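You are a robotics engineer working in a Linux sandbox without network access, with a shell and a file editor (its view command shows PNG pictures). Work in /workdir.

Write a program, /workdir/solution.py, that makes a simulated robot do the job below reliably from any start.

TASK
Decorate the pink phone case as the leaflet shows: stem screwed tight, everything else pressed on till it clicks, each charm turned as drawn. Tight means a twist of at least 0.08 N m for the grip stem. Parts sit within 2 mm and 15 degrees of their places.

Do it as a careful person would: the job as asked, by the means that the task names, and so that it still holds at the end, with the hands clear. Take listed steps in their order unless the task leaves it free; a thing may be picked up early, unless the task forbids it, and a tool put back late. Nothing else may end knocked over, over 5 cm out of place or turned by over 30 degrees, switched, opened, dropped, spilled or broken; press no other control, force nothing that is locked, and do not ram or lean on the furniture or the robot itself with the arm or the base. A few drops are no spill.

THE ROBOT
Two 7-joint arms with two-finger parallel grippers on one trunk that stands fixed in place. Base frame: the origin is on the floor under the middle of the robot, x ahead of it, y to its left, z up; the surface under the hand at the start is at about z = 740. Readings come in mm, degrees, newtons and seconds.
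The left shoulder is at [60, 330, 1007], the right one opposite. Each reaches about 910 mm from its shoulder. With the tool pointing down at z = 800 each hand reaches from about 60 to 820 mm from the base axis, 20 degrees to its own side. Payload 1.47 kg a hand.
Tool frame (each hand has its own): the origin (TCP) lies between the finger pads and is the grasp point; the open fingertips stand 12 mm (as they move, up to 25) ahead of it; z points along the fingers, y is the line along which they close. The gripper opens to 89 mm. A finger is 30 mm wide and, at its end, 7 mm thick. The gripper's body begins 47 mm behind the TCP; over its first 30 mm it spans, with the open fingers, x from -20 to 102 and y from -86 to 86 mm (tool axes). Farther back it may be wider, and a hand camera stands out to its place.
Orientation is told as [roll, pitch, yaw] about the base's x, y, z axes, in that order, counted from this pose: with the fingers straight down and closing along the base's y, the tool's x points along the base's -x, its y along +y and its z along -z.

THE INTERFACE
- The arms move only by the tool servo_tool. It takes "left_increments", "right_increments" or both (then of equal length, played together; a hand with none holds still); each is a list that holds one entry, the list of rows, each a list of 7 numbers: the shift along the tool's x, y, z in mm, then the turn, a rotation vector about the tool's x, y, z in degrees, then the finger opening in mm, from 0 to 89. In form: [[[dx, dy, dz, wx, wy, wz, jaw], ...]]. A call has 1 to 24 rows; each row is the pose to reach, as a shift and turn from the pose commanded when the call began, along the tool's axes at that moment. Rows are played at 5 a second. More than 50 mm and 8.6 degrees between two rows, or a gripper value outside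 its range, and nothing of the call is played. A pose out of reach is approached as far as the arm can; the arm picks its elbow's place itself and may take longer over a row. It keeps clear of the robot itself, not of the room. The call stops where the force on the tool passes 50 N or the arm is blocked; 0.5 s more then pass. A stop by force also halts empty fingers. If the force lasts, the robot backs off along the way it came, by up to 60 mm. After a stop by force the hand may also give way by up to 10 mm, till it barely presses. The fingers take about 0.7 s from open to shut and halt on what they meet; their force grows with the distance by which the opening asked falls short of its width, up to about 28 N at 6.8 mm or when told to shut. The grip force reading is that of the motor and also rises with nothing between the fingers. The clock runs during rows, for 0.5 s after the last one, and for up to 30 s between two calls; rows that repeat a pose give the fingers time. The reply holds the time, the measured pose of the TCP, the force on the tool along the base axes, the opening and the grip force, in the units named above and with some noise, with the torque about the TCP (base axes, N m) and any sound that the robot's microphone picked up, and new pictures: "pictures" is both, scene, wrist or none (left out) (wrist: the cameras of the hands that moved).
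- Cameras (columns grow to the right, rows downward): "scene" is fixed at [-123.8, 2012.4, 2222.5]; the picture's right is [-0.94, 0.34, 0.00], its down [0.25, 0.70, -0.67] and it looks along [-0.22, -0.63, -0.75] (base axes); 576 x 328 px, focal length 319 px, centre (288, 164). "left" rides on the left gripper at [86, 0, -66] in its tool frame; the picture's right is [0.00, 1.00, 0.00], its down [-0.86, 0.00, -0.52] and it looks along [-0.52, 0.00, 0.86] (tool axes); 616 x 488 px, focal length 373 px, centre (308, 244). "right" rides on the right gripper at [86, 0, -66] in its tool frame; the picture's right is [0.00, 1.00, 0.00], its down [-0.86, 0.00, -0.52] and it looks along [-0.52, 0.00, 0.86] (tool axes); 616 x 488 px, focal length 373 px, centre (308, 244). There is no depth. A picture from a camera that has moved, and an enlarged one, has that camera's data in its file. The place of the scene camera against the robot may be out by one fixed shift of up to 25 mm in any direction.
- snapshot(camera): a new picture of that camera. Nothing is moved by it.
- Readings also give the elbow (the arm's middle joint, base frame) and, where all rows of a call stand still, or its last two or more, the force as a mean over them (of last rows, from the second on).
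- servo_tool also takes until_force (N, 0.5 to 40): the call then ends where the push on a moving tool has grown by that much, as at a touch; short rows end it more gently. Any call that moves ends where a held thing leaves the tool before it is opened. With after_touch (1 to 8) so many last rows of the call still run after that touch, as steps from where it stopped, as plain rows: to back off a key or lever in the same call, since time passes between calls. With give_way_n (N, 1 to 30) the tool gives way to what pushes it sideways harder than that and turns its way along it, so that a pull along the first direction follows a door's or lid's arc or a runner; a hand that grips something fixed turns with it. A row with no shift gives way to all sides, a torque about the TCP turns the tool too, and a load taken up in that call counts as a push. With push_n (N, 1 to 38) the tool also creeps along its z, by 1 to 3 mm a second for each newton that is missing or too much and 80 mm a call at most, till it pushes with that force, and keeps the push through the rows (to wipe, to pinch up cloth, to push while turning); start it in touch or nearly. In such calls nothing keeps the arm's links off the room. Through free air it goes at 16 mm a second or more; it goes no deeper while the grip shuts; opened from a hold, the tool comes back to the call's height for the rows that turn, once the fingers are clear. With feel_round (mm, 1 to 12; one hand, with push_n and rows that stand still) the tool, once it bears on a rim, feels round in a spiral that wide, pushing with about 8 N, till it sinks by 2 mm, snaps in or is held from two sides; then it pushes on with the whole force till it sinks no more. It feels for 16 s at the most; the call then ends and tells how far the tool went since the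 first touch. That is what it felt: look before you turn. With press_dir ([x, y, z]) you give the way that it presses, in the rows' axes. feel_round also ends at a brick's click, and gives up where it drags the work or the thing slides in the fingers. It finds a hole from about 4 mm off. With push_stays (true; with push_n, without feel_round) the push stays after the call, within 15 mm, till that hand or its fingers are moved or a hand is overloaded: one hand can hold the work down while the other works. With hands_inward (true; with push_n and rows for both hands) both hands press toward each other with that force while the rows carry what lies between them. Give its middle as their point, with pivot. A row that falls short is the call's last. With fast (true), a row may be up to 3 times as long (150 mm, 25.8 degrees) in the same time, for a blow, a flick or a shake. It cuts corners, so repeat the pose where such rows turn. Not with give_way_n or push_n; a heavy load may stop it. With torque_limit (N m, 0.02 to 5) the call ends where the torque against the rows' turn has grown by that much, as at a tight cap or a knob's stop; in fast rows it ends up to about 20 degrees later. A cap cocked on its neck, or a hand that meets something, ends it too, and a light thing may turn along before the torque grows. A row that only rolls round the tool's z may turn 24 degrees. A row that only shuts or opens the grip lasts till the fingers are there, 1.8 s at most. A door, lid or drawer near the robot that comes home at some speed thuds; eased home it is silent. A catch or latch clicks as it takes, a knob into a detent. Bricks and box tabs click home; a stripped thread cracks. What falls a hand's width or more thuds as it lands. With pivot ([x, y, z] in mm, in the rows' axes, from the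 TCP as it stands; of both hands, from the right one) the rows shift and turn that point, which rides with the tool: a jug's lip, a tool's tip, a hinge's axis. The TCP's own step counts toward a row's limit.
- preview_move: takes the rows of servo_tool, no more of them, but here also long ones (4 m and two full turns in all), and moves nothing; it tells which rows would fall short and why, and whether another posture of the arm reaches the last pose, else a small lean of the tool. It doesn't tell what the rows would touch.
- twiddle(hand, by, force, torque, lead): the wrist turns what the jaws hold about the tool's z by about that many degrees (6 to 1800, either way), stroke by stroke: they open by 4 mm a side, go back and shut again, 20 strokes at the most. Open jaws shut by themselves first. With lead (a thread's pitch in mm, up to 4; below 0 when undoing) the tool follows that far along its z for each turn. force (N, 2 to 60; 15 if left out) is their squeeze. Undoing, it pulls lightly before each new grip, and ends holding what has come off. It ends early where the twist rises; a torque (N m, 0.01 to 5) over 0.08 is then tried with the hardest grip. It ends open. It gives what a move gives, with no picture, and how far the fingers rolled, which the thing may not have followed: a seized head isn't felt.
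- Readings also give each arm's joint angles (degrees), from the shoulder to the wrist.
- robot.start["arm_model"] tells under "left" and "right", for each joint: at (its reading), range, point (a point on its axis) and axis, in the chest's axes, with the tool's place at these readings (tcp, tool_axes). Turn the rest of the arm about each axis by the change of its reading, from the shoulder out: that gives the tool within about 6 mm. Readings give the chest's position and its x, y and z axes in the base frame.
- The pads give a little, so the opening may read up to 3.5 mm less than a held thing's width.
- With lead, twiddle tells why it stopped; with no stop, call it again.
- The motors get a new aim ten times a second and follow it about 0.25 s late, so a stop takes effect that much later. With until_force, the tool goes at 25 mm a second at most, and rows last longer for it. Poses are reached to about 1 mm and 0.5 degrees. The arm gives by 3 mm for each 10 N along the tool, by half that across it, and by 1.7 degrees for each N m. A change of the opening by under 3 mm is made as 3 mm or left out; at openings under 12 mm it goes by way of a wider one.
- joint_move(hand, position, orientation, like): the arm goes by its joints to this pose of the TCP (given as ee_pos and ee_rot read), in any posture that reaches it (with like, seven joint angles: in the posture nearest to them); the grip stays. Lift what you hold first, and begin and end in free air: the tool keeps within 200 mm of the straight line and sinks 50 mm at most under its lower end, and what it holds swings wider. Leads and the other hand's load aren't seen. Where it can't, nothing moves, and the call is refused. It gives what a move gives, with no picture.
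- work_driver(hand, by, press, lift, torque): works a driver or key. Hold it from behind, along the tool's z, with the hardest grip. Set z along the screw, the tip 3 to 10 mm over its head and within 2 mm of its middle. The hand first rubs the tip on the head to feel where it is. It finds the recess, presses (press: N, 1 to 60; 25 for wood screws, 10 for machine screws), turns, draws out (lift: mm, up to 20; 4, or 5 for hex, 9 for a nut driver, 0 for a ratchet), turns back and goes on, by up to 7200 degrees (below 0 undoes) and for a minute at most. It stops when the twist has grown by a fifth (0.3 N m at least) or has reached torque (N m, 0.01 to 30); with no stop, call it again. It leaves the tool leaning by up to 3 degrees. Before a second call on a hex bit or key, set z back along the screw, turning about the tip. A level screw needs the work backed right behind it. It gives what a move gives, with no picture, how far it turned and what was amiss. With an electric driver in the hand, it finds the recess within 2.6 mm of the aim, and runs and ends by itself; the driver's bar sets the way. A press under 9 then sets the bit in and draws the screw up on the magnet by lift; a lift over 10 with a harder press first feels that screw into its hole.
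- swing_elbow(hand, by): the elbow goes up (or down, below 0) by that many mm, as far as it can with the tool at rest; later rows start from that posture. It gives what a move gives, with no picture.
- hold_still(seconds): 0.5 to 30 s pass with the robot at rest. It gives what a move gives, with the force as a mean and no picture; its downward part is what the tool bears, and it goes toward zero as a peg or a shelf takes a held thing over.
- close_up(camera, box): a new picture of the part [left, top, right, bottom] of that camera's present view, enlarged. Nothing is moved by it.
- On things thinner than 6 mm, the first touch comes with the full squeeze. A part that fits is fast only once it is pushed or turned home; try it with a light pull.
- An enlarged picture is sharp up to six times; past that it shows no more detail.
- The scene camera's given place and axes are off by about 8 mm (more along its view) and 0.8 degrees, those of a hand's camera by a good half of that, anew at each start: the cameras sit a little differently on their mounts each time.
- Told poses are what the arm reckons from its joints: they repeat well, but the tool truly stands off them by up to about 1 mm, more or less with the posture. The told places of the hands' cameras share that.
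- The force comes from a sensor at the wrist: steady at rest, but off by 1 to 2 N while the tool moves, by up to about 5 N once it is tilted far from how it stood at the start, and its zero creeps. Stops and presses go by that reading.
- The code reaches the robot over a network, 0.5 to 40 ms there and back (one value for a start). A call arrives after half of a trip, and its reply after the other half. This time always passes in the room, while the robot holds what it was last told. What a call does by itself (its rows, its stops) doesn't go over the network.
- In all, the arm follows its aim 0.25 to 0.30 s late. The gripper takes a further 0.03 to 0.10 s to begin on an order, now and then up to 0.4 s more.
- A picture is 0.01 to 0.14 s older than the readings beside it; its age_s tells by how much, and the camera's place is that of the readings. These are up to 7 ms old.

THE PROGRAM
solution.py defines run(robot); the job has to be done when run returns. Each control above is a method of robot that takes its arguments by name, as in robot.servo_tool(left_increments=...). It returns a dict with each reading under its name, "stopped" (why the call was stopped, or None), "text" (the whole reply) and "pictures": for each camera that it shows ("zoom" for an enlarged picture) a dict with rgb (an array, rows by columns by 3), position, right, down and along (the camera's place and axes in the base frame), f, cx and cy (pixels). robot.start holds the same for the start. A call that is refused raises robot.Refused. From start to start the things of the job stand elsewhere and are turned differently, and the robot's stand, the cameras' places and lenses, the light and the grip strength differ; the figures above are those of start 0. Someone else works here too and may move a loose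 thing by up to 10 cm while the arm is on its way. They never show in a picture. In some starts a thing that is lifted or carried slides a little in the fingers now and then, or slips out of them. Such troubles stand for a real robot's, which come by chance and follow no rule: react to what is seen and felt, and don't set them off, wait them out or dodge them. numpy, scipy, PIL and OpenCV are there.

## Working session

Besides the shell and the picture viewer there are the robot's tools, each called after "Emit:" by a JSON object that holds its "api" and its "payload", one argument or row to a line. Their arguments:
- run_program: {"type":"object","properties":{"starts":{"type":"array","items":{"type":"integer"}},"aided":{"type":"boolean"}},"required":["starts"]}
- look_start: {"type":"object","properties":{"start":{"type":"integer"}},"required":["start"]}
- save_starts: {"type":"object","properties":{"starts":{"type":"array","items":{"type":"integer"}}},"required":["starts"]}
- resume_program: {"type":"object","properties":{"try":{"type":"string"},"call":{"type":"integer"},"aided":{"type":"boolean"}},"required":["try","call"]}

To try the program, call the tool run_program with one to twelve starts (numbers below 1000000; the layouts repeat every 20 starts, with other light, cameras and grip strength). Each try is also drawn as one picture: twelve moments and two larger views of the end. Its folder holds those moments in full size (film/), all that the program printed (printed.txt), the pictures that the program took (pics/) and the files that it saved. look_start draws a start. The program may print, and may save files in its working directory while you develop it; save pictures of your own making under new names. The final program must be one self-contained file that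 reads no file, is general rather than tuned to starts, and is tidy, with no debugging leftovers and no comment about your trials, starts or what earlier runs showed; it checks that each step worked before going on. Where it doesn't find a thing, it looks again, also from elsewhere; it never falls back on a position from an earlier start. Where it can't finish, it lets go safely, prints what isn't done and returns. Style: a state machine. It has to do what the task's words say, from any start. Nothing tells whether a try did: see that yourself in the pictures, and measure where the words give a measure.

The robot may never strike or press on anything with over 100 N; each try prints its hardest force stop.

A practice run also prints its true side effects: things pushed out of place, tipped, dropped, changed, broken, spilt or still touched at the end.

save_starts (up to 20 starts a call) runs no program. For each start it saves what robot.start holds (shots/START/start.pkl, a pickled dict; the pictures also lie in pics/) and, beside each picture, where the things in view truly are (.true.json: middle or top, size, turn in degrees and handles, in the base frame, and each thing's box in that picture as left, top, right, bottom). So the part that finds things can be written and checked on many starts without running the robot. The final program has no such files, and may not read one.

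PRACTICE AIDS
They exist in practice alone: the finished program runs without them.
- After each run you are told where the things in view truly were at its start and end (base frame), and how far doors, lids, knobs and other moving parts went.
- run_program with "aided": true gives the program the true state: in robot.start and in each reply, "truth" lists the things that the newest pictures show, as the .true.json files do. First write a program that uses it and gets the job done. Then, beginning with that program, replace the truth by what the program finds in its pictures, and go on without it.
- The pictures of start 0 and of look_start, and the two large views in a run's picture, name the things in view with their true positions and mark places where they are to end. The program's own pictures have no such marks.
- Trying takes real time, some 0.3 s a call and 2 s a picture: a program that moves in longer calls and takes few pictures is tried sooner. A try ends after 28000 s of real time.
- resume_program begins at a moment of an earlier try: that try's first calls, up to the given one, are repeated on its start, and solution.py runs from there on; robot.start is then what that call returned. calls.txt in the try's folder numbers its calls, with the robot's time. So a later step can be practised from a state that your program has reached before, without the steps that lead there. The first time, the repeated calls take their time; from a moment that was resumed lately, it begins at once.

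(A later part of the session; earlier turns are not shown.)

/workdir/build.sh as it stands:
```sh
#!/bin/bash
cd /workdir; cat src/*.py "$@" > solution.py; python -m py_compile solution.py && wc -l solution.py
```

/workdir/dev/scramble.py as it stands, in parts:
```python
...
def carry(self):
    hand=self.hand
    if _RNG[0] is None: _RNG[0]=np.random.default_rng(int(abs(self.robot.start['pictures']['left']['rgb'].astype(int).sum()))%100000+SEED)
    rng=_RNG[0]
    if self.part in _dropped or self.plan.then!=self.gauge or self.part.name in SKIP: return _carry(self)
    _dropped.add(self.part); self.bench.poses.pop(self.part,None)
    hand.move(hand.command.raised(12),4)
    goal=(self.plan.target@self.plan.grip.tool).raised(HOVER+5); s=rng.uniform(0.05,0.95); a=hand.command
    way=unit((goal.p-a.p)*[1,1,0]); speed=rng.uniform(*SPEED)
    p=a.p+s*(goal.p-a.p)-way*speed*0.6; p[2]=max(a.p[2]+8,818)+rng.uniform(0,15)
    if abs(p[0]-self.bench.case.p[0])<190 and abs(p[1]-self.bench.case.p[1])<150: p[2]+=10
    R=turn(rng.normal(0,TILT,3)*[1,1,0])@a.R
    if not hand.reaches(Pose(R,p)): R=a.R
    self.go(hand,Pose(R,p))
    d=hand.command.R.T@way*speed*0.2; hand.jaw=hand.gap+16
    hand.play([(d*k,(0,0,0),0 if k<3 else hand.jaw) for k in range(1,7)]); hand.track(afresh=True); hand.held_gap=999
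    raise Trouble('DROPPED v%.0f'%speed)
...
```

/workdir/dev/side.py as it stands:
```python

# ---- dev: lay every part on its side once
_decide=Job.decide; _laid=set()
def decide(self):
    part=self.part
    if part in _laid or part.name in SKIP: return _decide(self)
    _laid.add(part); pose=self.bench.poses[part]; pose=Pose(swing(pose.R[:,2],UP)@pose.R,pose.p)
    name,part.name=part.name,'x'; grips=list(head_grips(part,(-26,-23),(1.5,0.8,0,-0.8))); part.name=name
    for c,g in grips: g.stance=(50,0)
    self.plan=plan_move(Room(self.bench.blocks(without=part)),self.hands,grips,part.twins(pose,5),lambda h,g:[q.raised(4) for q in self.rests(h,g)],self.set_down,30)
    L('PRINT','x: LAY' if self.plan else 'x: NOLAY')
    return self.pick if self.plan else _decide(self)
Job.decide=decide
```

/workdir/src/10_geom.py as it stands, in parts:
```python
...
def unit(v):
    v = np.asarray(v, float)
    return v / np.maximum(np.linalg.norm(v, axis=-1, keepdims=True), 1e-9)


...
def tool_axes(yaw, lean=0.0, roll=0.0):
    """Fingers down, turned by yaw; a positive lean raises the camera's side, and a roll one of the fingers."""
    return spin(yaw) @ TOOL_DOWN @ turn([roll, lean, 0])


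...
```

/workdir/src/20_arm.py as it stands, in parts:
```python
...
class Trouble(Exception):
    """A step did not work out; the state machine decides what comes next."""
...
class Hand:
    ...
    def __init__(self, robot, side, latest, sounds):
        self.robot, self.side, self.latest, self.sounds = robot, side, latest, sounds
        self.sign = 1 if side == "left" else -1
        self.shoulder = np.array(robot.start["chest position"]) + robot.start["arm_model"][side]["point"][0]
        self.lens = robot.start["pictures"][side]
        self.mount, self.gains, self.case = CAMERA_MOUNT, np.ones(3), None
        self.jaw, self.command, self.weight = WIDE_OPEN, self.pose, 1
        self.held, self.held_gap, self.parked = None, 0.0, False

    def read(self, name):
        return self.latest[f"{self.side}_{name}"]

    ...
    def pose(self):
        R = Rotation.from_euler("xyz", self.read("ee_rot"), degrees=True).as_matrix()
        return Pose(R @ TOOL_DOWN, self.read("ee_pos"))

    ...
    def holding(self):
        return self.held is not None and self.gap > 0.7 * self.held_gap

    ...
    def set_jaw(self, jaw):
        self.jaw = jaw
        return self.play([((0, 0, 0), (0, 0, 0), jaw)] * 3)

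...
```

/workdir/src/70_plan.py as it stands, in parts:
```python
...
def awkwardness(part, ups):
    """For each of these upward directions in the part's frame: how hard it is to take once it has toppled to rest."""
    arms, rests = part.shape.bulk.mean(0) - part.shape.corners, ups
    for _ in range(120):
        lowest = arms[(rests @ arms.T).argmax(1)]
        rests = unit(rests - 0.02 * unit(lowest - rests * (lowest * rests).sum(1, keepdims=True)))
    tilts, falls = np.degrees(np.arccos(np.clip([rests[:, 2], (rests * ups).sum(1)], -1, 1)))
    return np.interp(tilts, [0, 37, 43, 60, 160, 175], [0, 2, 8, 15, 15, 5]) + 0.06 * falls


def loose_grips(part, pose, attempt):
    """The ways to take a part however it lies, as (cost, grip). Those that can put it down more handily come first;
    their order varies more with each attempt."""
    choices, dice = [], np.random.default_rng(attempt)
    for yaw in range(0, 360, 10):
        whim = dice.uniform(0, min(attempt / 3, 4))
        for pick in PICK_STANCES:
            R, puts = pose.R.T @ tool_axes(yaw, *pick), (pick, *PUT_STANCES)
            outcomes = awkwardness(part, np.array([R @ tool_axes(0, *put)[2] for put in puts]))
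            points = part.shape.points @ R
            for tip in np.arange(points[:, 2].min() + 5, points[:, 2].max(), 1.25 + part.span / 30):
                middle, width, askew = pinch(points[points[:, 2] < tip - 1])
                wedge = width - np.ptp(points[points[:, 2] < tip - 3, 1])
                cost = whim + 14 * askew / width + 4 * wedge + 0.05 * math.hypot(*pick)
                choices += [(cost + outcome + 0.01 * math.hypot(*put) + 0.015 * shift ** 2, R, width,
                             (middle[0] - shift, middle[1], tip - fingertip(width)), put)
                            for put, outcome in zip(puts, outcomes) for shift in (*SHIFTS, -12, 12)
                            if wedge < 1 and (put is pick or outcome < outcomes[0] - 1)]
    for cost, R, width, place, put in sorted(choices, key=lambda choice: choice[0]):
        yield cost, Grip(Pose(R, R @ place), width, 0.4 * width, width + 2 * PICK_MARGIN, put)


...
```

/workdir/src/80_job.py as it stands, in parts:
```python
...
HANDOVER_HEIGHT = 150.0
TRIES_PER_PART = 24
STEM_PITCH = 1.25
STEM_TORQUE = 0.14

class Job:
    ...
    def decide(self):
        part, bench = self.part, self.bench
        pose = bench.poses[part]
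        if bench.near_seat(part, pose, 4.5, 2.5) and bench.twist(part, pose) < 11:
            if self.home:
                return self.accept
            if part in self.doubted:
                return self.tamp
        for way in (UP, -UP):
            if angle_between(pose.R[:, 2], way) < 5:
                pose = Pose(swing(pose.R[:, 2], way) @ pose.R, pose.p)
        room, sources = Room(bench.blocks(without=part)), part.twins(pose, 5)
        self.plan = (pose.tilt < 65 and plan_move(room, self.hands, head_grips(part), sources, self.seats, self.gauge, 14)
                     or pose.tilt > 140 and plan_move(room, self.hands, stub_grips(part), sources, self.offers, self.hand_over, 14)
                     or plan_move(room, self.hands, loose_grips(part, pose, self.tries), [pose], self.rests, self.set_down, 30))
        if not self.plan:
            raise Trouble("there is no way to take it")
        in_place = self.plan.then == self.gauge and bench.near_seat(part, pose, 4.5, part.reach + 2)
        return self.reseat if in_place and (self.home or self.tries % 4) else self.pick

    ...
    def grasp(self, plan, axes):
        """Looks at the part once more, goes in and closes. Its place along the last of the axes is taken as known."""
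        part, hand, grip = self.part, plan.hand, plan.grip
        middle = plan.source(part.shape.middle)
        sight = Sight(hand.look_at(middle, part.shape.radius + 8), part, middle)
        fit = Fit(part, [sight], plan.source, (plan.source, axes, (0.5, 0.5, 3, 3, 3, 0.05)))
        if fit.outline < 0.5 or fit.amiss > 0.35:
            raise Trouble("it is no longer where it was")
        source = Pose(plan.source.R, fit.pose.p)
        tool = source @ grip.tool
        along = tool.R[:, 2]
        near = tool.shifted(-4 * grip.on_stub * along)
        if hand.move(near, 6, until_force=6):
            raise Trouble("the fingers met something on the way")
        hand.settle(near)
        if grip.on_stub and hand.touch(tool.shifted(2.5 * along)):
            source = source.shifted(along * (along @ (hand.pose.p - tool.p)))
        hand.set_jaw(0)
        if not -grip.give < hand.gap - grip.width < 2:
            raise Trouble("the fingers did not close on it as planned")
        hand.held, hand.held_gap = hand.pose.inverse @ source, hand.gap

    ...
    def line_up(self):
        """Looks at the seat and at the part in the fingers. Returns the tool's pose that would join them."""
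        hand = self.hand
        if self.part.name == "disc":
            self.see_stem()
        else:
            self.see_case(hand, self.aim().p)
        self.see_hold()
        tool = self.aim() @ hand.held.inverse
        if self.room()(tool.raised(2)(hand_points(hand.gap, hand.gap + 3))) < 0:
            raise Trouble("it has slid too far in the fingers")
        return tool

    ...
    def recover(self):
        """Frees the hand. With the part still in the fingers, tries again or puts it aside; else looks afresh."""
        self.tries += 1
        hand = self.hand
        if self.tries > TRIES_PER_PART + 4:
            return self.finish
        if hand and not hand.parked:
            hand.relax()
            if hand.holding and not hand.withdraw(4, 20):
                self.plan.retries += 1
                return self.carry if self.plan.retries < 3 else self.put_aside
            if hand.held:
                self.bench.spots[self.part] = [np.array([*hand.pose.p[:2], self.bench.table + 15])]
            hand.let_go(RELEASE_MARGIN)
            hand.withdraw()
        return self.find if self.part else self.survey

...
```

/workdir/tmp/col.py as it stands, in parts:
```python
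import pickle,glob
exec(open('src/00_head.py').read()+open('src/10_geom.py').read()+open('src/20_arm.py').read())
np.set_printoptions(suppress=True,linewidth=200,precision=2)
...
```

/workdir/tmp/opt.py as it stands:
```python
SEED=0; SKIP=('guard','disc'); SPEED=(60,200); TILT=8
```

```bash
cd /workdir && python - <<'EOF'
p='src/70_plan.py'; s=open(p).read()
s=s.replace('''            outcomes = awkwardness(part, np.array([R @ tool_axes(0, *put)[2] for put in puts]))
''','''            outcomes = awkwardness(part, unit([R @ tool_axes(0, *put)[2] + 0.2 * pose.R[2] for put in puts]))
''')
s=s.replace("+ 0.06 * falls","+ 0.09 * falls")
open(p,'w').write(s)
EOF
(timeout 560 python tmp/plan_t.py 2 | grep -E "T 90|T120|T 4" > tmp/p0.txt & timeout 560 python tmp/plan_t.py 3 | grep -E "stem|triangle|diamond" > tmp/p1.txt; wait); cat tmp/p0.txt tmp/p1.txt;  ./build.sh dev/trace.py dev/side.py tmp/opt.py
```

```text
stem     T120 h11.8: | r set_ (50, 0) lean27->T41 w26 1s | l set_ (0, 45) lean9->T174 w19 1s | r set_ (50, 0) lean27->T45 w27 2s | r set_ (0, -45) lean9->T173 w19 2s
stem     T 90 h12.7: | r set_ (35, 0) lean14->T40 w26 3s | l set_ (0, 45) lean0->T45 w9 1s | r set_ (20, 0) lean14->T55 w26 3s | r set_ (0, -45) lean0->T45 w8 2s
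guard    T 90 h15.5: | l set_ (50, 0) lean27->T12 w61 3s | l set_ (35, 0) lean0->T55 w61 2s | r set_ (35, 0) lean0->T55 w61 2s | r set_ (50, 0) lean14->T25 w61 2s
guard    T 90 h30.5: | l set_ (50, 0) lean27->T13 w31 6s | l set_ (50, 0) lean27->T12 w31 5s | l set_ (50, 0) lean27->T12 w31 5s | r set_ (50, 0) lean27->T12 w31 6s
round    T 90 h8.4: | l set_ (0, 45) lean0->T45 w8 1s | l set_ (0, 45) lean0->T45 w8 2s | l set_ (0, 45) lean0->T45 w8 2s | r set_ (0, -45) lean0->T45 w8 2s
star     T 90 h8.5: | l set_ (50, 0) lean0->T40 w20 2s | r set_ (-28, 0) lean19->T57 w14 2s | l set_ (0, 45) lean0->T45 w8 1s | r set_ (50, 0) lean0->T40 w20 2s
heart    T 46 h7.3: | r set_ (50, 0) lean9->T5 w17 2s | l set_ (0, 0) lean0->T45 w19 4s | r set_ (0, 0) lean0->T45 w18 5s | r set_ (-28, 0) lean0->T28 w19 2s
heart    T 90 h6.7: | l set_ (50, 0) lean14->T48 w12 1s | l set_ (50, 0) lean27->T13 w10 2s | l set_ (50, 0) lean14->T131 w12 2s | r set_ (50, 0) lean14->T47 w12 1s
heart    T 90 h9.3: | l set_ (50, 0) lean0->T43 w19 1s | l set_ (0, 25) lean9->T55 w13 5s | r set_ (20, 0) lean19->T64 w18 3s | r set_ (35, 0) lean14->T44 w19 2s
square   T 90 h7.6: | l set_ (0, 45) lean0->T45 w8 1s | l set_ (0, 45) lean19->T44 w8 2s | l set_ (20, 0) lean14->T55 w16 3s | r set_ (0, 45) lean0->T45 w8 2s
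square   T 90 h7.3: | l set_ (35, 0) lean14->T40 w15 2s | r set_ (20, 0) lean27->T44 w17 3s | l set_ (0, -45) lean14->T58 w14 3s | l set_ (0, 45) lean0->T45 w8 2s
triangle T 48 h6.5: | r set_ (50, 0) lean0->T2 w19 1s | l set_ (0, 0) lean0->T48 w18 2s | r set_ (50, 0) lean0->T1 w19 1s | r set_ (50, 0) lean0->T48 w19 2s
triangle T 90 h5.5: | r set_ (0, -45) lean0->T45 w8 1s | l set_ (50, 0) lean0->T49 w9 3s | NONE 3s | r set_ (0, 45) lean0->T45 w8 1s
hexagon  T 90 h8.0: | r set_ (50, 0) lean0->T40 w19 2s | l set_ (0, -25) lean19->T62 w18 6s | r set_ (50, 0) lean0->T44 w20 1s | l set_ (0, 45) lean0->T45 w8 2s
diamond  T 44 h6.7: | r set_ (50, 0) lean9->T8 w12 1s | l set_ (0, 0) lean0->T43 w20 3s | r set_ (-15, 0) lean14->T43 w15 3s | r gaug (-5, 0) lean38->T0 w12 0s
diamond  T 90 h5.9: | r set_ (0, -45) lean14->T44 w8 1s | l set_ (0, 45) lean14->T45 w8 1s | l set_ (50, 0) lean9->T137 w15 2s | l set_ (0, 45) lean20->T136 w9 1s
diamond  T 90 h6.3: | l set_ (0, 45) lean9->T131 w14 2s | l set_ (0, 45) lean9->T59 w15 3s | r set_ (50, 0) lean9->T39 w14 2s | r set_ (0, 45) lean14->T44 w9 1s
disc     T 90 h17.0: | r set_ (50, 0) lean15->T25 w35 3s | l set_ (0, -45) lean0->T45 w10 2s | l set_ (35, 0) lean27->T30 w35 2s | l set_ (35, 0) lean28->T27 w34 3s
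stem     T 23 h10.8: | r gaug (0, 0) lean22->T0 w26 0s | l set_ (0, 0) lean0->T22 w27 1s | r set_ (-28, 0) lean9->T6 w14 1s | l gaug (0, 0) lean22->T0 w26 0s
stem     T120 h11.8: | r set_ (50, 0) lean27->T41 w26 1s | l set_ (0, 45) lean19->T169 w20 2s | l set_ (0, 45) lean10->T174 w19 1s | r set_ (0, -45) lean9->T174 w19 2s
stem     T 90 h12.7: | l set_ (0, 45) lean0->T45 w8 3s | l set_ (0, -25) lean9->T56 w24 3s | r set_ (0, -25) lean19->T55 w26 4s | r set_ (0, -45) lean0->T45 w8 4s
stem     T180 h11.6: | r hand (0, 0) lean0->T90 w8 0s | l hand (0, 0) lean0->T90 w8 0s | r hand (0, 0) lean0->T90 w8 0s | r hand (0, 0) lean0->T90 w8 0s
triangle T180 h4.2: | l hand (0, 0) lean0->T90 w5 0s | l hand (0, 0) lean0->T90 w5 0s | l hand (0, 0) lean0->T90 w5 0s | r hand (0, 0) lean0->T90 w5 0s
triangle T 48 h6.5: | r set_ (50, 0) lean0->T2 w19 1s | l set_ (0, 0) lean0->T48 w19 2s | r set_ (0, 0) lean0->T48 w18 2s | l set_ (50, 0) lean0->T10 w19 2s
triangle T 90 h5.5: | r set_ (0, -45) lean0->T45 w8 1s | NONE 3s | l set_ (0, 45) lean0->T51 w9 1s | r set_ (0, -45) lean0->T45 w8 1s
diamond  T 44 h6.7: | l gaug (-5, 0) lean38->T0 w12 0s | l set_ (0, 0) lean0->T43 w22 2s | r set_ (0, 0) lean0->T43 w22 2s | l gaug (-5, 0) lean38->T0 w12 0s
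diamond  T 90 h5.9: | l set_ (0, -45) lean14->T45 w8 1s | l set_ (50, 0) lean9->T136 w17 2s | r set_ (50, 0) lean9->T44 w15 2s | r set_ (0, 45) lean14->T44 w8 1s
diamond  T 90 h6.3: | r set_ (0, -45) lean9->T132 w14 2s | l set_ (50, 0) lean9->T134 w15 2s | l set_ (50, 0) lean9->T140 w15 2s | r set_ (50, 0) lean14->T154 w14 2s
diamond  T180 h4.3: | r hand (0, 0) lean0->T90 w5 0s | l hand (0, 0) lean0->T90 w5 0s | r hand (0, 0) lean0->T90 w5 0s | r hand (0, 0) lean0->T90 w5 0s
1696 solution.py
```

```bash
cd /workdir && sed -i 's/self.rests, self.set_down, 30))/self.rests, self.set_down, 45))/' src/80_job.py && ./build.sh dev/trace.py dev/side.py tmp/opt.py
```

```text
1696 solution.py
```

Emit:
{"api": "run_program", "payload": {
  "starts": [14,17],
  "aided": true
}}

```text
start 14: the program ran to its end; ended at 1379 s after 833 calls; force stops 0; side effects: none; picture: runs/030_start14/film.png
truly, at the start (base frame, mm): star charm middle [543.0, 216.0, 758.0], turned 118.0 degrees; round charm middle [607.0, 210.0, 758.0], turned -56.0 degrees; triangle charm middle [567.0, -127.0, 758.0], turned 123.0 degrees; square charm middle [498.0, 220.0, 754.0], turned -60.0 degrees; heart charm middle [523.0, -130.0, 754.0], turned -50.0 degrees; diamond charm middle [598.0, -80.0, 754.0], turned -120.0 degrees; hexagon charm middle [573.0, 270.0, 754.0], turned -75.0 degrees; camera guard middle [340.0, 173.0, 744.0], turned -168.0 degrees; grip stem middle [498.0, -80.0, 759.0], turned -90.0 degrees; grip disc middle [435.0, -161.0, 745.0], turned 8.0 degrees; pentagon charm middle [549.0, -80.0, 754.0], turned -65.0 degrees; oval charm middle [523.0, 270.0, 754.0], turned -65.0 degrees; charm case middle [538.0, 70.0, 762.0], turned -90.0 degrees
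truly, at the end (base frame, mm): star charm middle [603.0, 49.0, 771.0], turned 54.0 degrees; round charm middle [571.0, 48.0, 771.0], turned -148.0 degrees; triangle charm middle [503.0, 96.0, 771.0], turned 30.0 degrees; square charm middle [504.0, 44.0, 771.0], turned -90.0 degrees; heart charm middle [486.0, 69.0, 771.0], turned -90.0 degrees; diamond charm middle [468.0, 94.0, 771.0], turned -91.0 degrees; hexagon charm middle [468.0, 44.0, 771.0], turned 150.0 degrees; camera guard middle [584.0, 89.0, 770.0], turned -89.0 degrees; grip stem middle [533.0, 69.0, 776.0], turned 71.0 degrees; grip disc middle [533.0, 69.0, 787.0], turned 22.0 degrees; purple lead middle [438.0, 565.0, 742.0]
guard: stopped in row 13 (left hand): the held thing left the tool; the commanded pose is now the measured one
star: it slipped out of the fingers
heart: it has slid too far in the fingers
heart: it has slid too far in the fingers
heart: it has slid too far in the fingers
triangle: it has slid too far in the fingers
triangle: it has slid too far in the fingers
triangle: it has slid too far in the fingers
The case is decorated.

start 17: the program ran to its end; ended at 1180 s after 679 calls; force stops 0; side effects: none; picture: runs/030_start17/film.png
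truly, at the start (base frame, mm): star charm middle [549.0, 120.0, 754.0], turned -70.0 degrees; round charm middle [598.0, 120.0, 754.0], turned -90.0 degrees; triangle charm middle [600.0, -218.0, 758.0], turned -94.0 degrees; square charm middle [505.0, 128.0, 758.0], turned 148.0 degrees; heart charm middle [523.0, -230.0, 754.0], turned -50.0 degrees; diamond charm middle [598.0, -180.0, 754.0], turned -120.0 degrees; hexagon charm middle [573.0, 170.0, 754.0], turned -75.0 degrees; camera guard middle [525.0, 250.0, 744.0], turned -71.0 degrees; grip stem middle [498.0, -180.0, 759.0], turned -90.0 degrees; grip disc middle [414.0, -46.0, 745.0], turned -103.0 degrees; oval charm middle [523.0, 170.0, 754.0], turned -65.0 degrees; charm case middle [538.0, -30.0, 762.0], turned -90.0 degrees; pentagon charm middle [549.0, -180.0, 754.0], turned -65.0 degrees; leaflet middle [776.0, 89.0, 873.0], turned -96.0 degrees; purple lead middle [438.0, 465.0, 742.0]; small purple plug middle [557.0, 441.0, 744.0], turned -90.0 degrees
truly, at the end (base frame, mm): star charm middle [604.0, -51.0, 771.0], turned -18.0 degrees; round charm middle [571.0, -52.0, 771.0], turned -106.0 degrees; triangle charm middle [503.0, -4.0, 771.0], turned 30.0 degrees; square charm middle [504.0, -56.0, 771.0], turned -179.0 degrees; heart charm middle [486.0, -31.0, 771.0], turned -90.0 degrees; diamond charm middle [468.0, -6.0, 771.0], turned -91.0 degrees; hexagon charm middle [468.0, -56.0, 771.0], turned 29.0 degrees; camera guard middle [584.0, -12.0, 770.0], turned -90.0 degrees; grip stem middle [533.0, -31.0, 776.0], turned 7.0 degrees; grip disc middle [533.0, -31.0, 787.0], turned -115.0 degrees; purple lead middle [438.0, 465.0, 742.0]; pentagon charm middle [549.0,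 -180.0, 754.0], turned -65.0 degrees; pocket power bank middle [673.0, 495.0, 771.0], turned -90.0 degrees; pocket power bank middle [673.0, 550.0, 771.0], turned -90.0 degrees
The case is decorated.
```

```bash
cd /workdir && python dev/sum.py 030 | cut -c1-200
```

```text
##### 030_start14

45.4 stem: T2 !!LAY SET_DOWN
75.7 stem: T124 r(set_,131,144,1) SET_DOWN
128.5 stem: T179 r(hand,90,180,0) HAND_OVER =>z776 y71 T0
272.9 guard: T1 l(gaug,0,0,-0) !!stopped in row 13 (left hand): the held thing left the tool; the commanded pose is now the measured one RECOVER
296.7 guard: T44 l(set_,-84,45,-7) SET_DOWN
333.4 guard: T0 l(gaug,0,0,-0) =>z771 y-89 T0 TAMP =>z770 y-89 T0
414.7 round: T0 !!LAY SET_DOWN
451.9 round: T89 l(set_,-52,90,0) SET_DOWN
499.5 round: T28 l(gaug,0,0,-10) =>z771 y-148 T0
562.2 star: T1 !!LAY SET_DOWN
593.8 star: T90 l(set_,-36,90,-6) SET_DOWN !!it slipped out of the fingers RECOVER
642.8 star: T25 r(gaug,90,10,-0) =>z771 y54 T0
693.0 heart: T0 !!LAY SET_DOWN
723.7 heart: T23 r(gaug,0,0,7) !!it has slid too far in the fingers RECOVER !!it has slid too far in the fingers RECOVER !!it has slid too far in the fingers RECOVER PUT_ASIDE SET_DOWN
783.6 heart: T1 l(gaug,90,0,0) =>z772 y-90 T0 TAMP =>z771 y-89 T0
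846.0 square: T0 !!NOLAY l(gaug,0,0,-4) =>z771 y-90 T0
889.8 triangle: T1 !!LAY SET_DOWN
927.7 triangle: T90 l(set_,142,90,2) SET_DOWN
966.0 triangle: T39 l(set_,-61,39,-6) SET_DOWN
1011.8 triangle: T0 l(gaug,-90,0,-0) !!it has slid too far in the fingers RECOVER !!it has slid too far in the fingers RECOVER !!it has slid too far in the fingers RECOVER PUT_ASIDE SET_DOWN
1091.1 triangle: T0 l(gaug,-90,0,-0) =>z771 y30 T0
1147.4 hexagon: T1 !!LAY SET_DOWN
1182.3 hexagon: T90 r(set_,107,90,0) SET_DOWN
1238.5 hexagon: T32 r(gaug,90,10,10) =>z771 y150 T0
1282.3 diamond: T1 !!NOLAY r(gaug,-36,0,0) =>z771 y-91 T0
1324.7 disc: T0 r(gaug,0,0,0) =>z787 y22 T0 FINISH !!The case is decorated.
##### 030_start17

47.9 stem: T2 !!LAY SET_DOWN
87.3 stem: T125 r(set_,24,140,-2) SET_DOWN
142.4 stem: T179 r(hand,90,180,0) HAND_OVER =>z776 y8 T0
309.8 guard: T0 l(gaug,0,0,-0) =>z770 y-90 T0
357.8 round: T0 !!NOLAY l(gaug,0,0,0) =>z771 y-106 T0
405.9 star: T0 !!LAY SET_DOWN
441.7 star: T89 l(set_,-144,90,-1) SET_DOWN
487.7 star: T27 r(gaug,90,10,4) =>z771 y-18 T0
539.9 heart: T0 !!LAY SET_DOWN
576.6 heart: T31 r(gaug,0,0,7) =>z771 y-90 T0
633.4 square: T1 !!LAY SET_DOWN
671.1 square: T89 l(set_,-90,61,0) SET_DOWN
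725.2 square: T29 l(gaug,0,0,-10) =>z771 y-179 T0
774.2 triangle: T1 !!LAY SET_DOWN
816.4 triangle: T90 l(set_,59,90,-3) SET_DOWN
856.9 triangle: T41 l(set_,59,42,-10) SET_DOWN
884.7 triangle: T1 r(gaug,-90,0,-0) =>z771 y31 T0
935.9 hexagon: T0 !!LAY SET_DOWN
982.8 hexagon: T89 r(set_,-52,90,-0) SET_DOWN
1028.0 hexagon: T28 r(gaug,90,5,-10) =>z771 y30 T0
1088.0 diamond: T1 !!NOLAY r(gaug,-36,0,0) =>z771 y-91 T0
1132.5 disc: T0 r(gaug,0,0,0) =>z787 y-115 T0 FINISH !!The case is decorated.
```

```bash
cd /workdir && awk '$1>720 && $1<765' runs/030_start14/trace.txt | cut -c1-190 | head -50; awk '$1>1008 && $1<1050' runs/030_start14/trace.txt | cut -c1-190 | head -40
```

```text
 720.2    #404 r [401.8 -33.6 768.2] w326 E-59 F [ 0.3 -0.5 -0.6] gap 22.8
 721.9    #405 r [405.7 -41.5 775.7] w326 E-57 F [ 0.6 -0.4 -0.9] gap 22.8
 723.7    #406 r [406.2 -41.9 803.8] w323 E-50 F [ 1.  -0.1 -0.8] gap 22.8
 723.7 == find heart
 726.7    #407 r [432.8 -70.4 846.3] w324 E-27 F [ 0.2  0.  -0.6] gap 88.8
 728.5    #409 r [444.6  46.6 844.9] w315 E-54 F [ 0.4  0.  -0.5] gap 88.8
 728.5  fit inspect [383.57  -1.59 741.99] tilt 23.1 yaw 29.0 score 58 out 0.83 amiss 0.01 err [ 0.4 -0.3 -2.1] T30
 728.5 == decide heart
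 728.5  plan right (gaug,0,0,7) w 18.0 pick [433. 225.   1.] put [505. 136.   1.] cpu 0.5
 728.5 == pick heart
 733.0    #411 r [375.8  13.4 799. ] w226 E-33 F [0.2 0.3 0. ] gap 25.6
 735.1    #413 r [383.1  -0.5 771.4] w225 E-35 F [ 0.1 -0.1  0. ] gap 25.6
 736.0    #414 r [383.1  -0.3 771.7] w225 E-35 F [-0.2  0.1  0.2] gap 25.6
 737.5    #415 r [383.1  -0.3 771.6] w225 E-35 F [0.1 0.  0. ] gap 18.0
 737.5  fit grasp [385.07  -4.36 742.  ] tilt 23.1 yaw 28.6 score 28 out 0.89 amiss 0.01 err [ 1.9 -3.  -2. ] T31
 737.5 == carry heart
 738.9    #416 r [383.    0.5 783.8] w226 E-34 F [ 0.3 -0.2 -0.3] gap 18.0
 743.6    #417 r [479.4  70.6 834.7] w136 E-7 F [ 0.2  0.1 -0.5] gap 18.0
 743.6 == gauge heart
 743.6  case [538.55  70.55 769.07] moved [0.08 0.1  0.  ] yaw -89.90
 743.6  fit see_hold [485.02  70.38 805.76] tilt 6.6 yaw -90.3 score 34 out 0.82 amiss 0.02 err [-3.2 -0.6 -3.3] T7
 743.6  held [ 5.46  0.34 28.97] moved [-2.    0.36 -0.03] turn [-0.   -6.91  0.02]
 745.6    #420 r [477.4  65.2 808.3] w130 E-4 F [-0.2  0.3 -0.3] gap 18.0
 748.8    #421 r [478.1  64.8 797.1] w130 E-4 F [0.3 0.6 0.1] gap 18.0 stopped in row 13 (right hand): UF
 748.8  > touch  [ 0.5 -5.9 -0.1] 
 750.0    #422 r [477.4  65.6 807.3] w130 E-5 F [ 0.4  0.4 -0.5] gap 18.0
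 750.9    #423 r [477.1  69.9 823.1] w130 E-5 F [ 0.8 -0.3 -0.5] gap 18.0
 750.9 == insert heart
 750.9  case [538.34  70.48 769.07] moved [-0.21 -0.07  0.  ] yaw -89.90
 750.9  fit see_hold [489.11  69.83 799.06] tilt 0.4 yaw -90.4 score -31 out 0.88 amiss 0.01 err [ 0.7 -0.2  0. ] T1
 750.9  held [ 9.04  0.16 25.31] moved [ 3.08 -0.17  0.39] turn [ 0. -0. -0.]
 750.9 PRINT heart: it has slid too far in the fingers
 750.9 == recover heart
 751.8    #426 r [477.1  69.8 823. ] w130 E-5 F [ 0.7  0.  -0.4] gap 18.0
 753.6    #427 r [476.7  69.8 827.2] w130 E-5 F [ 0.4 -0.1 -0.8] gap 18.0
 755.1    #428 r [476.7  69.8 846.9] w130 E-5 F [ 0.4  0.2 -0.3] gap 18.0
 755.1 == carry heart
 756.4    #429 r [476.6  69.6 859. ] w131 E-4 F [ 0.3  0.  -0.3] gap 18.0
 758.0    #430 r [478.7  70.3 835. ] w137 E-7 F [ 0.5  0.  -0.6] gap 18.0
 758.0 == gauge heart
 758.0  case [538.16  70.57 769.07] moved [-0.18  0.09  0.  ] yaw -89.90
 758.0  fit see_hold [487.81  70.28 809.67] tilt 6.4 yaw -90.5 score 40 out 0.90 amiss 0.00 err [ 0.6 -0.7  0.7] T8
 758.0  held [ 9.11  0.16 25.33] moved [0.07 0.   0.02] turn [ 0. -0.  0.]
 758.0 PRINT heart: it has slid too far in the fingers
 758.0 == recover heart
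 758.9    #433 r [478.8  70.3 835.1] w137 E-7 F [ 0.4 -0.1 -0.5] gap 18.0
 760.6    #434 r [478.7  70.1 838.9] w137 E-7 F [ 0.   0.3 -0.6] gap 18.0
 762.2    #435 r [478.9  70.4 859. ] w137 E-7 F [ 0.   0.3 -0.3] gap 18.0
 762.2 == carry heart
 763.5    #436 r [478.4  71.  870.9] w137 E-7 F [ 0.2 -0.2 -0.5] gap 18.0
1008.5    #586 l [381.7 -10.1 770. ] w301 E16 F [ 0.8  0.2 -0.1] gap 23.2
1010.0    #587 l [374.1  -9.7 779.7] w300 E16 F [0.5 0.5 0. ] gap 23.2
1011.8    #588 l [374.7  -9.6 807.9] w294 E14 F [ 0.7  0.3 -0.2] gap 23.2
1011.8 == find triangle
1015.6    #589 l [ 340.2  400.  1020.3] w260 E145 F [ 0.2  0.2 -0.4] gap 88.4
1017.2    #590 l [ 340.   400.2 1020. ] w260 E-3 F [ 0.2  0.1 -0.6] gap 88.4
1020.6    #591 r [311.2 -15.7 838.4] w74 E-0 F [ 0.   0.1 -0.5] gap 88.8
1022.4    #593 r [396.3  65.6 838. ] w77 E-73 F [ 0.2  0.  -0.8] gap 88.8
1022.4  fit inspect [388.99  -9.97 743.  ] tilt 0.8 yaw 92.5 score 77 out 0.87 amiss 0.06 err [ 0.3 -0.1 -1.1] T0
1022.4 == decide triangle
1022.4  plan left (gaug,-90,0,-0) w 16.4 pick [396. 198.   1.] put [426. 238.   1.] cpu 0.1
1022.4 == pick triangle
1024.0    #595 r [396.   65.7 838.2] w77 E-56 F [ 0.4 -0.3 -0.7] gap 88.8 right hand out of reach, approached as far as the arm can: row 1
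1027.8    #596 r [ 338.9 -399.4 1021. ] w100 E-14 F [ 0.5 -0.3 -0.8] gap 88.8
1028.7    #597 r [ 340.  -399.5 1021. ] w100 E-14 F [ 0.3  0.3 -0.8] gap 88.8
1029.6    #598 r [ 339.8 -399.5 1019.7] w100 E2 F [ 0.   0.2 -0.7] gap 88.8
1033.9    #599 l [391.6  -8.1 801.5] w198 E32 F [ 0.2  0.2 -0.7] gap 24.0
1034.9    #600 l [390.5  -7.7 800.6] w198 E32 F [ 0.2  0.1 -0.6] gap 24.0
1036.9    #602 l [390.8  -7.9 770.8] w198 E38 F [ 0.2  0.1 -0.4] gap 24.0
1037.8    #603 l [390.7  -7.9 771. ] w198 E38 F [ 0.3  0.2 -0.4] gap 24.0
1038.8    #604 l [390.8  -7.4 770.8] w199 E38 F [ 0.1  0.  -0.6] gap 24.0
1039.7    #605 l [389.7  -7.1 771. ] w199 E37 F [-0.2  0.  -0.5] gap 24.0
1041.4    #606 l [389.7  -7.4 771.1] w198 E38 F [-0.1  0.1 -0.4] gap 16.0
1041.4  fit grasp [388.91  -9.66 743.  ] tilt 0.2 yaw -27.1 score 53 out 0.97 amiss 0.00 err [-0.8  0.2 -1.1] T0
1041.4 == carry triangle
1042.8    #607 l [390.   -7.  783.1] w198 E35 F [ 0.1  0.1 -0.6] gap 16.0
1047.1    #608 l [504.   98.1 833.3] w237 E12 F [ 0.   0.1 -0.8] gap 16.0
1047.1 == gauge triangle
1047.1  case [538.67  71.1  769.17] moved [-0.36  0.43  0.  ] yaw -89.69
1047.1  fit see_hold [504.98  96.25 805.2 ] tilt 2.0 yaw 30.0 score 27 out 0.86 amiss 0.06 err [-0.4 -0.1 -0.9] T0
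1047.1  held [ 0.02  2.09 28.1 ] moved [-0.47 -0.28  0.  ] turn [-0. -0. -0.]
1049.1    #611 l [504.4 103.1 807.8] w237 E14 F [ 0.1  0.1 -0.6] gap 16.0
```

```bash
cd /workdir && awk '$1>1048 && $1<1092' runs/030_start14/trace.txt | cut -c1-190 | head -32; grep -B12 -A6 "PRINT star: it slipped" runs/030_start14/trace.txt | cut -c1-170;  grep -B12 -A2 "PRINT guard: stopped" runs/030_start14/trace.txt | cut -c1-170
```

```text
1049.1    #611 l [504.4 103.1 807.8] w237 E14 F [ 0.1  0.1 -0.6] gap 16.0
1050.0    #612 l [503.3 103.1 807.9] w237 E14 F [-0.1  0.2 -0.6] gap 16.0
1052.5    #613 l [504.  103.  799.9] w237 E15 F [0.  0.2 0. ] gap 16.0 stopped in row 10 (left hand): UF
1052.5  > touch  [0.4 5.3 2.6] 
1053.6    #614 l [504.1 103.  809.9] w237 E14 F [ 0.   0.2 -0.5] gap 16.0
1054.5    #615 l [503.9  97.7 826.3] w238 E13 F [ 0.2 -0.1 -0.3] gap 16.0
1054.5 == insert triangle
1054.5  case [538.9   70.98 769.17] moved [ 0.23 -0.13  0.  ] yaw -89.69
1054.5  fit see_hold [508.94  98.13 799.57] tilt 3.4 yaw 30.5 score 25 out 0.89 amiss 0.06 err [0.5 0.8 0.4] T1
1054.5  held [ 4.65  2.19 26.72] moved [ 4.64  0.1  -0.01] turn [0. 0. 0.]
1054.5 PRINT triangle: it has slid too far in the fingers
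1054.5 == recover triangle
1055.5    #618 l [503.6  97.9 826.1] w238 E13 F [ 0.   0.1 -0.6] gap 16.0
1057.2    #619 l [504.   97.8 830. ] w238 E12 F [ 0.1  0.3 -0.6] gap 16.0
1058.8    #620 l [503.9  97.9 850.4] w238 E11 F [ 0.2  0.3 -0.7] gap 16.0
1058.8 == carry triangle
1060.1    #621 l [503.6  98.1 862.3] w238 E11 F [-0.1  0.4 -0.6] gap 16.0
1061.6    #622 l [503.7  98.1 834. ] w238 E12 F [ 0.1  0.2 -0.5] gap 16.0
1061.6 == gauge triangle
1061.6  case [538.67  70.9  769.17] moved [-0.22 -0.08  0.  ] yaw -89.69
1061.6  fit see_hold [508.82  98.47 807.28] tilt 3.7 yaw 30.3 score 26 out 0.89 amiss 0.04 err [0.3 0.1 0.1] T0
1061.6  held [ 4.62  2.19 26.72] moved [-0.03 -0.    0.01] turn [0. 0. 0.]
1061.6 PRINT triangle: it has slid too far in the fingers
1061.6 == recover triangle
1062.5    #625 l [503.8  98.1 834.2] w238 E12 F [ 0.2  0.2 -0.6] gap 16.0
1064.1    #626 l [503.8  98.  837.7] w238 E12 F [ 0.1  0.2 -0.6] gap 16.0
1065.6    #627 l [503.5  98.4 857.7] w238 E11 F [ 0.1  0.1 -0.7] gap 16.0
1065.6 == carry triangle
1066.9    #628 l [503.6  98.5 869.9] w237 E10 F [ 0.1  0.4 -0.6] gap 16.0
1068.7    #629 l [503.8  98.  833.7] w238 E12 F [ 0.   0.  -0.5] gap 16.0
1068.7 == gauge triangle
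1068.7  case [538.93  71.09 769.17] moved [0.25 0.19 0.  ] yaw -89.69
 625.3    #342 l [395.2   0.7 772.1] w285 E-14 F [ 0.1  0.1 -0.4] gap 27.6
 626.2    #343 l [395.1   0.8 772.2] w285 E-14 F [ 0.   0.1 -0.2] gap 27.6
 627.1    #344 l [395.1   0.8 772.1] w285 E-14 F [ 0.   0.  -0.2] gap 27.6
 628.1    #345 l [395.2   0.8 772.2] w285 E-14 F [ 0.1  0.1 -0.4] gap 27.6
 629.4    #346 l [394.    0.7 772.5] w285 E-14 F [-0.1  0.  -0.2] gap 20.0
 629.4  fit grasp [390.74  -6.47 747.85] tilt 90.6 yaw -28.3 score 60 out 0.79 amiss 0.00 err [ 0.7 -0.7 -1.2] T90
 629.4 == carry star
 630.7    #347 l [394.3   0.8 783.9] w285 E-13 F [ 0.   0.1 -0.6] gap 20.0
 633.3    #348 l [377.3 -16.3 808.3] w320 E-24 F [0.2 0.  0.1] gap 12.4
 633.3 == set_down star
 635.2    #349 l [376.2 -15.9 778. ] w323 E-27 F [ 0.3  0.1 -0.1] gap 12.4
 637.1    #350 l [375.9 -16.  772.7] w324 E-28 F [0.1 0.  0.9] gap 12.4 stopped in row 7 (left hand): UF
 637.1 PRINT star: it slipped out of the fingers
 637.1 == recover star
 637.9    #351 l [375.9 -15.9 772.7] w324 E-28 F [0.3 0.2 0.4] gap 12.4
 639.2    #352 l [375.9 -15.9 772.7] w324 E-28 F [0.2 0.2 0.3] gap 17.2
 641.0    #353 l [367.7 -20.3 780.2] w323 E-26 F [0.2 0.2 0.3] gap 17.2
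 642.8    #354 l [368.1 -20.6 808.7] w320 E-22 F [ 0.3 -0.1  0.1] gap 17.2
 642.8 == find star
 276.9  plan left (gaug,0,0,-0) w 31.0 pick [246. 131.   0.] put [503. 205.   1.] cpu 0.1
 276.9 == pick guard
 280.7    #140 l [340.9 174.4 798.3] w131 E-49 F [ 0.  -0.1  0.1] gap 38.8
 282.8    #142 l [340.4 174.9 768.4] w131 E-15 F [ 0.  -0.2  0.2] gap 38.8
 283.7    #143 l [340.6 174.9 768.5] w131 E-16 F [ 0.  -0.1  0.2] gap 38.8
 284.6    #144 l [340.6 175.9 767.4] w131 E-15 F [-0.1 -0.1  0.1] gap 38.8
 285.6    #145 l [340.6 175.8 767.4] w131 E-15 F [-0.2 -0.1  0.1] gap 38.8
 286.9    #146 l [340.9 175.9 768.2] w130 E-16 F [-0.3 -0.2  0.2] gap 30.8
 286.9  fit grasp [340.8  175.31 741.83] tilt 0.7 yaw -168.3 score 232 out 0.91 amiss 0.03 err [-0.2  2.3 -1.7] T0
 286.9 == carry guard
 288.2    #147 l [341.2 175.2 779.9] w131 E-30 F [ 0.   0.1 -0.2] gap 30.8
 291.2    #148 l [447.1 138.4 818.5] w162 E46 F [-0.2  0.   0.1] gap 0.0 stopped in row 13 (left hand): the held thing left the tool; the commanded pose is now the measur
 291.2 PRINT guard: stopped in row 13 (left hand): the held thing left the tool; the commanded pose is now the measured one
 291.2 == recover guard
 292.0    #149 l [447.2 138.2 818.6] w162 E46 F [-0.3  0.  -0.1] gap 0.0
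```

```bash
cd /workdir
cp -r src bak/src_030 && python - <<'EOF'
p='src/20_arm.py'; s=open(p).read()
s=s.replace("self.held, self.held_gap, self.parked = None, 0.0, False","self.held, self.parked = None, False")
s=s.replace("self.held is not None and self.gap > 0.7 * self.held_gap","self.held is not None and self.gap > 2.5")
open(p,'w').write(s)
p='src/80_job.py'; s=open(p).read()
s=s.replace("hand.held, hand.held_gap = hand.pose.inverse @ source, hand.gap","hand.held = hand.pose.inverse @ source")
s=s.replace('''            raise Trouble("it has slid too far in the fingers")''','''            self.plan.retries = RETRIES_PER_HOLD
            raise Trouble("it has slid too far in the fingers")''')
s=s.replace("self.carry if self.plan.retries < 3 else self.put_aside","self.put_aside if self.plan.retries > RETRIES_PER_HOLD else self.carry")
s=s.replace("TRIES_PER_PART = 24\n","TRIES_PER_PART = 24\nRETRIES_PER_HOLD = 2\n")
open(p,'w').write(s)
p='dev/scramble.py'; s=open(p).read()
s=s.replace("hand.held_gap=999","hand.set_jaw(0)")
open(p,'w').write(s)
EOF
echo "SEED=1; SKIP=(); SPEED=(50,130); TILT=10" > tmp/opt.py; ./build.sh dev/trace.py dev/scramble.py tmp/opt.py
```

```text
1706 solution.py
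```

Emit:
{"api": "run_program", "payload": {
  "starts": [15,3,18,9],
  "aided": true
}}

```text
start 15: the program ran to its end; ended at 1433 s after 834 calls; force stops 0; side effects: none; picture: runs/031_start15/film.png
truly, at the start (base frame, mm): star charm middle [489.0, 157.0, 758.0], turned -91.0 degrees; round charm middle [598.0, 120.0, 754.0], turned -90.0 degrees; triangle charm middle [572.0, -228.0, 758.0], turned -157.0 degrees; square charm middle [498.0, 120.0, 754.0], turned -60.0 degrees; heart charm middle [523.0, -230.0, 754.0], turned -50.0 degrees; diamond charm middle [598.0, -180.0, 754.0], turned -120.0 degrees; hexagon charm middle [573.0, 170.0, 754.0], turned -75.0 degrees; camera guard middle [664.0, -102.0, 744.0], turned 7.0 degrees; grip stem middle [498.0, -180.0, 759.0], turned -90.0 degrees; grip disc middle [443.0, 58.0, 745.0], turned -98.0 degrees; pentagon charm middle [549.0, -180.0, 754.0], turned -65.0 degrees; oval charm middle [523.0, 170.0, 754.0], turned -65.0 degrees; charm case middle [538.0, -30.0, 762.0], turned -90.0 degrees
truly, at the end (base frame, mm): star charm middle [604.0, -50.0, 771.0], turned -89.0 degrees; round charm middle [571.0, -51.0, 771.0], turned -88.0 degrees; triangle charm middle [503.0, -2.0, 771.0], turned 30.0 degrees; square charm middle [504.0, -55.0, 771.0], turned -91.0 degrees; heart charm middle [486.0, -30.0, 771.0], turned -90.0 degrees; diamond charm middle [468.0, -5.0, 771.0], turned -91.0 degrees; hexagon charm middle [468.0, -55.0, 771.0], turned -30.0 degrees; camera guard middle [584.0, -11.0, 770.0], turned 90.0 degrees; grip stem middle [533.0, -30.0, 776.0], turned -58.0 degrees; grip disc middle [533.0, -30.0, 787.0], turned 7.0 degrees; oval charm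 middle [523.0, 170.0, 754.0], turned -65.0 degrees; pocket power bank middle [673.0, 495.0, 771.0], turned -90.0 degrees; pocket power bank middle [673.0, 550.0, 771.0], turned -90.0 degrees
stem: DROPPED v104
guard: DROPPED v113
round: DROPPED v123
star: DROPPED v103
heart: DROPPED v70
square: DROPPED v61
triangle: DROPPED v116
hexagon: DROPPED v69
diamond: DROPPED v58
disc: DROPPED v91
The case is decorated.

start 3: the program ran to its end; ended at 2149 s after 1198 calls; force stops 0; side effects: none; picture: runs/031_start3/film.png
truly, at the start (base frame, mm): star charm middle [449.0, 270.0, 754.0], turned -70.0 degrees; round charm middle [498.0, 270.0, 754.0], turned -90.0 degrees; triangle charm middle [495.0, -72.0, 758.0], turned 120.0 degrees; square charm middle [407.0, 274.0, 758.0], turned -105.0 degrees; heart charm middle [423.0, -80.0, 754.0], turned -50.0 degrees; diamond charm middle [498.0, -30.0, 754.0], turned -120.0 degrees; hexagon charm middle [473.0, 320.0, 754.0], turned -75.0 degrees; camera guard middle [271.0, -56.0, 744.0], turned 11.0 degrees; grip stem middle [398.0, -30.0, 759.0], turned -90.0 degrees; grip disc middle [269.0, 124.0, 745.0], turned 12.0 degrees; pentagon charm middle [449.0, -30.0, 754.0], turned -65.0 degrees; charm case middle [438.0, 120.0, 762.0], turned -90.0 degrees; oval charm middle [423.0, 320.0, 754.0], turned -65.0 degrees; leaflet middle [700.0, 157.0, 873.0], turned -72.0 degrees
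truly, at the end (base frame, mm): star charm middle [504.0, 98.0, 771.0], turned -162.0 degrees; round charm middle [471.0, 99.0, 771.0], turned 97.0 degrees; triangle charm middle [403.0, 146.0, 771.0], turned 30.0 degrees; square charm middle [405.0, 94.0, 771.0], turned -180.0 degrees; heart charm middle [386.0, 119.0, 771.0], turned -92.0 degrees; diamond charm middle [368.0, 144.0, 771.0], turned -90.0 degrees; hexagon charm middle [369.0, 94.0, 771.0], turned -90.0 degrees; camera guard middle [484.0, 139.0, 770.0], turned -90.0 degrees; grip stem middle [433.0, 119.0, 776.0], turned -71.0 degrees; grip disc middle [433.0, 119.0, 787.0], turned -144.0 degrees; oval charm middle [423.0, 320.0, 754.0], turned -65.0 degrees; charm case middle [437.0, 119.0, 762.0], turned -90.0 degrees; pocket power bank middle [573.0, 645.0, 771.0], turned -90.0 degrees
stem: DROPPED v57
stem: it is no longer where it was
stem: it is no longer where it was
stem: it is no longer where it was
stem: it is no longer where it was
stem: it is no longer where it was
stem: it is no longer where it was
stem: it is no longer where it was
stem: it is no longer where it was
stem: it is no longer where it was
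stem: it is no longer where it was
guard: DROPPED v73
guard: it slipped out of the fingers
round: DROPPED v67
star: DROPPED v112
star: stopped in row 4 (left hand): the held thing left the tool; the commanded pose is now the measured one
heart: DROPPED v91
square: DROPPED v95
triangle: DROPPED v63
hexagon: DROPPED v93
diamond: DROPPED v123
disc: DROPPED v85
The case is decorated.

start 18: the program ran to its end; ended at 855 s after 472 calls; force stops 0; side effects: none; picture: runs/031_start18/film.png
truly, at the start (base frame, mm): star charm middle [649.0, 120.0, 754.0], turned -70.0 degrees; round charm middle [700.0, 131.0, 758.0], turned -114.0 degrees; triangle charm middle [654.0, -220.0, 758.0], turned -176.0 degrees; square charm middle [607.0, 136.0, 758.0], turned 1.0 degrees; heart charm middle [607.0, -239.0, 758.0], turned 139.0 degrees; diamond charm middle [698.0, -180.0, 754.0], turned -120.0 degrees; hexagon charm middle [673.0, 170.0, 754.0], turned -75.0 degrees; camera guard middle [461.0, -15.0, 744.0], turned -80.0 degrees; grip stem middle [598.0, -180.0, 759.0], turned -90.0 degrees; grip disc middle [835.0, -184.0, 745.0], turned -162.0 degrees; pentagon charm middle [649.0, -180.0, 754.0], turned -65.0 degrees; charm case middle [638.0, -30.0, 762.0], turned -90.0 degrees; oval charm middle [623.0, 170.0, 754.0], turned -65.0 degrees
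truly, at the end (base frame, mm): star charm middle [649.0, 120.0, 754.0], turned -70.0 degrees; square charm middle [607.0, 136.0, 758.0], turned 1.0 degrees; camera guard middle [461.0, -15.0, 744.0], turned -80.0 degrees; grip stem middle [489.0, 90.0, 751.0], turned 139.0 degrees
stem: DROPPED v106
stem: it is no longer where it was
stem: it is no longer where it was
stem: it is no longer where it was
stem: it is no longer where it was
stem: it is no longer where it was
stem: it is no longer where it was
stem: it is no longer where it was
stem: it is no longer where it was
stem: it is no longer where it was
stem: it is no longer where it was
stem: it is no longer where it was
stem: it is no longer where it was
stem: it is no longer where it was
stem: it is no longer where it was
stem: it is no longer where it was
stem: it is no longer where it was
stem: it is no longer where it was
stem: it is no longer where it was
Not done: stem, guard, round, star, heart, square, triangle, hexagon, diamond, disc

start 9: the program ran to its end; ended at 1462 s after 957 calls; force stops 0; side effects: charm stem on the floor; picture: runs/031_start9/film.png
truly, at the start (base frame, mm): star charm middle [599.0, 120.0, 754.0], turned -70.0 degrees; round charm middle [648.0, 120.0, 754.0], turned -90.0 degrees; triangle charm middle [624.0, -220.0, 758.0], turned -13.0 degrees; square charm middle [537.0, 182.0, 758.0], turned -149.0 degrees; heart charm middle [573.0, -230.0, 754.0], turned -50.0 degrees; diamond charm middle [648.0, -180.0, 754.0], turned -120.0 degrees; hexagon charm middle [651.0, 160.0, 758.0], turned -18.0 degrees; camera guard middle [538.0, 271.0, 744.0], turned -126.0 degrees; grip stem middle [548.0, -180.0, 759.0], turned -90.0 degrees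; grip disc middle [646.0, -316.0, 745.0], turned -9.0 degrees; pentagon charm middle [599.0, -180.0, 754.0], turned -65.0 degrees; oval charm middle [573.0, 170.0, 754.0], turned -65.0 degrees; charm case middle [588.0, -30.0, 762.0], turned -90.0 degrees
truly, at the end (base frame, mm): star charm middle [599.0, 120.0, 754.0], turned -70.0 degrees; round charm middle [648.0, 120.0, 754.0], turned -90.0 degrees; triangle charm middle [624.0, -220.0, 758.0], turned -13.0 degrees; square charm middle [537.0, 182.0, 758.0], turned -149.0 degrees; heart charm middle [573.0, -230.0, 754.0], turned -50.0 degrees; diamond charm middle [648.0, -180.0, 754.0], turned -120.0 degrees; hexagon charm middle [651.0, 160.0, 758.0], turned -18.0 degrees; camera guard middle [538.0, 271.0, 744.0], turned -126.0 degrees; grip disc middle [646.0, -316.0, 745.0], turned -9.0 degrees; purple lead middle [488.0, 465.0, 742.0]; oval charm middle [573.0, 170.0, 754.0], turned -65.0 degrees; pentagon charm middle [599.0, -180.0, 754.0], turned -65.0 degrees
stem: DROPPED v119
stem: stopped in row 20 (left hand): the held thing left the tool; the commanded pose is now the measured one
stem: it is nowhere to be seen
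stem: it is nowhere to be seen
stem: it is nowhere to be seen
stem: it is nowhere to be seen
stem: it is nowhere to be seen
stem: it is nowhere to be seen
stem: it is nowhere to be seen
stem: it is nowhere to be seen
stem: it is nowhere to be seen
stem: it is nowhere to be seen
Not done: stem, guard, round, star, heart, square, triangle, hexagon, diamond, disc
```

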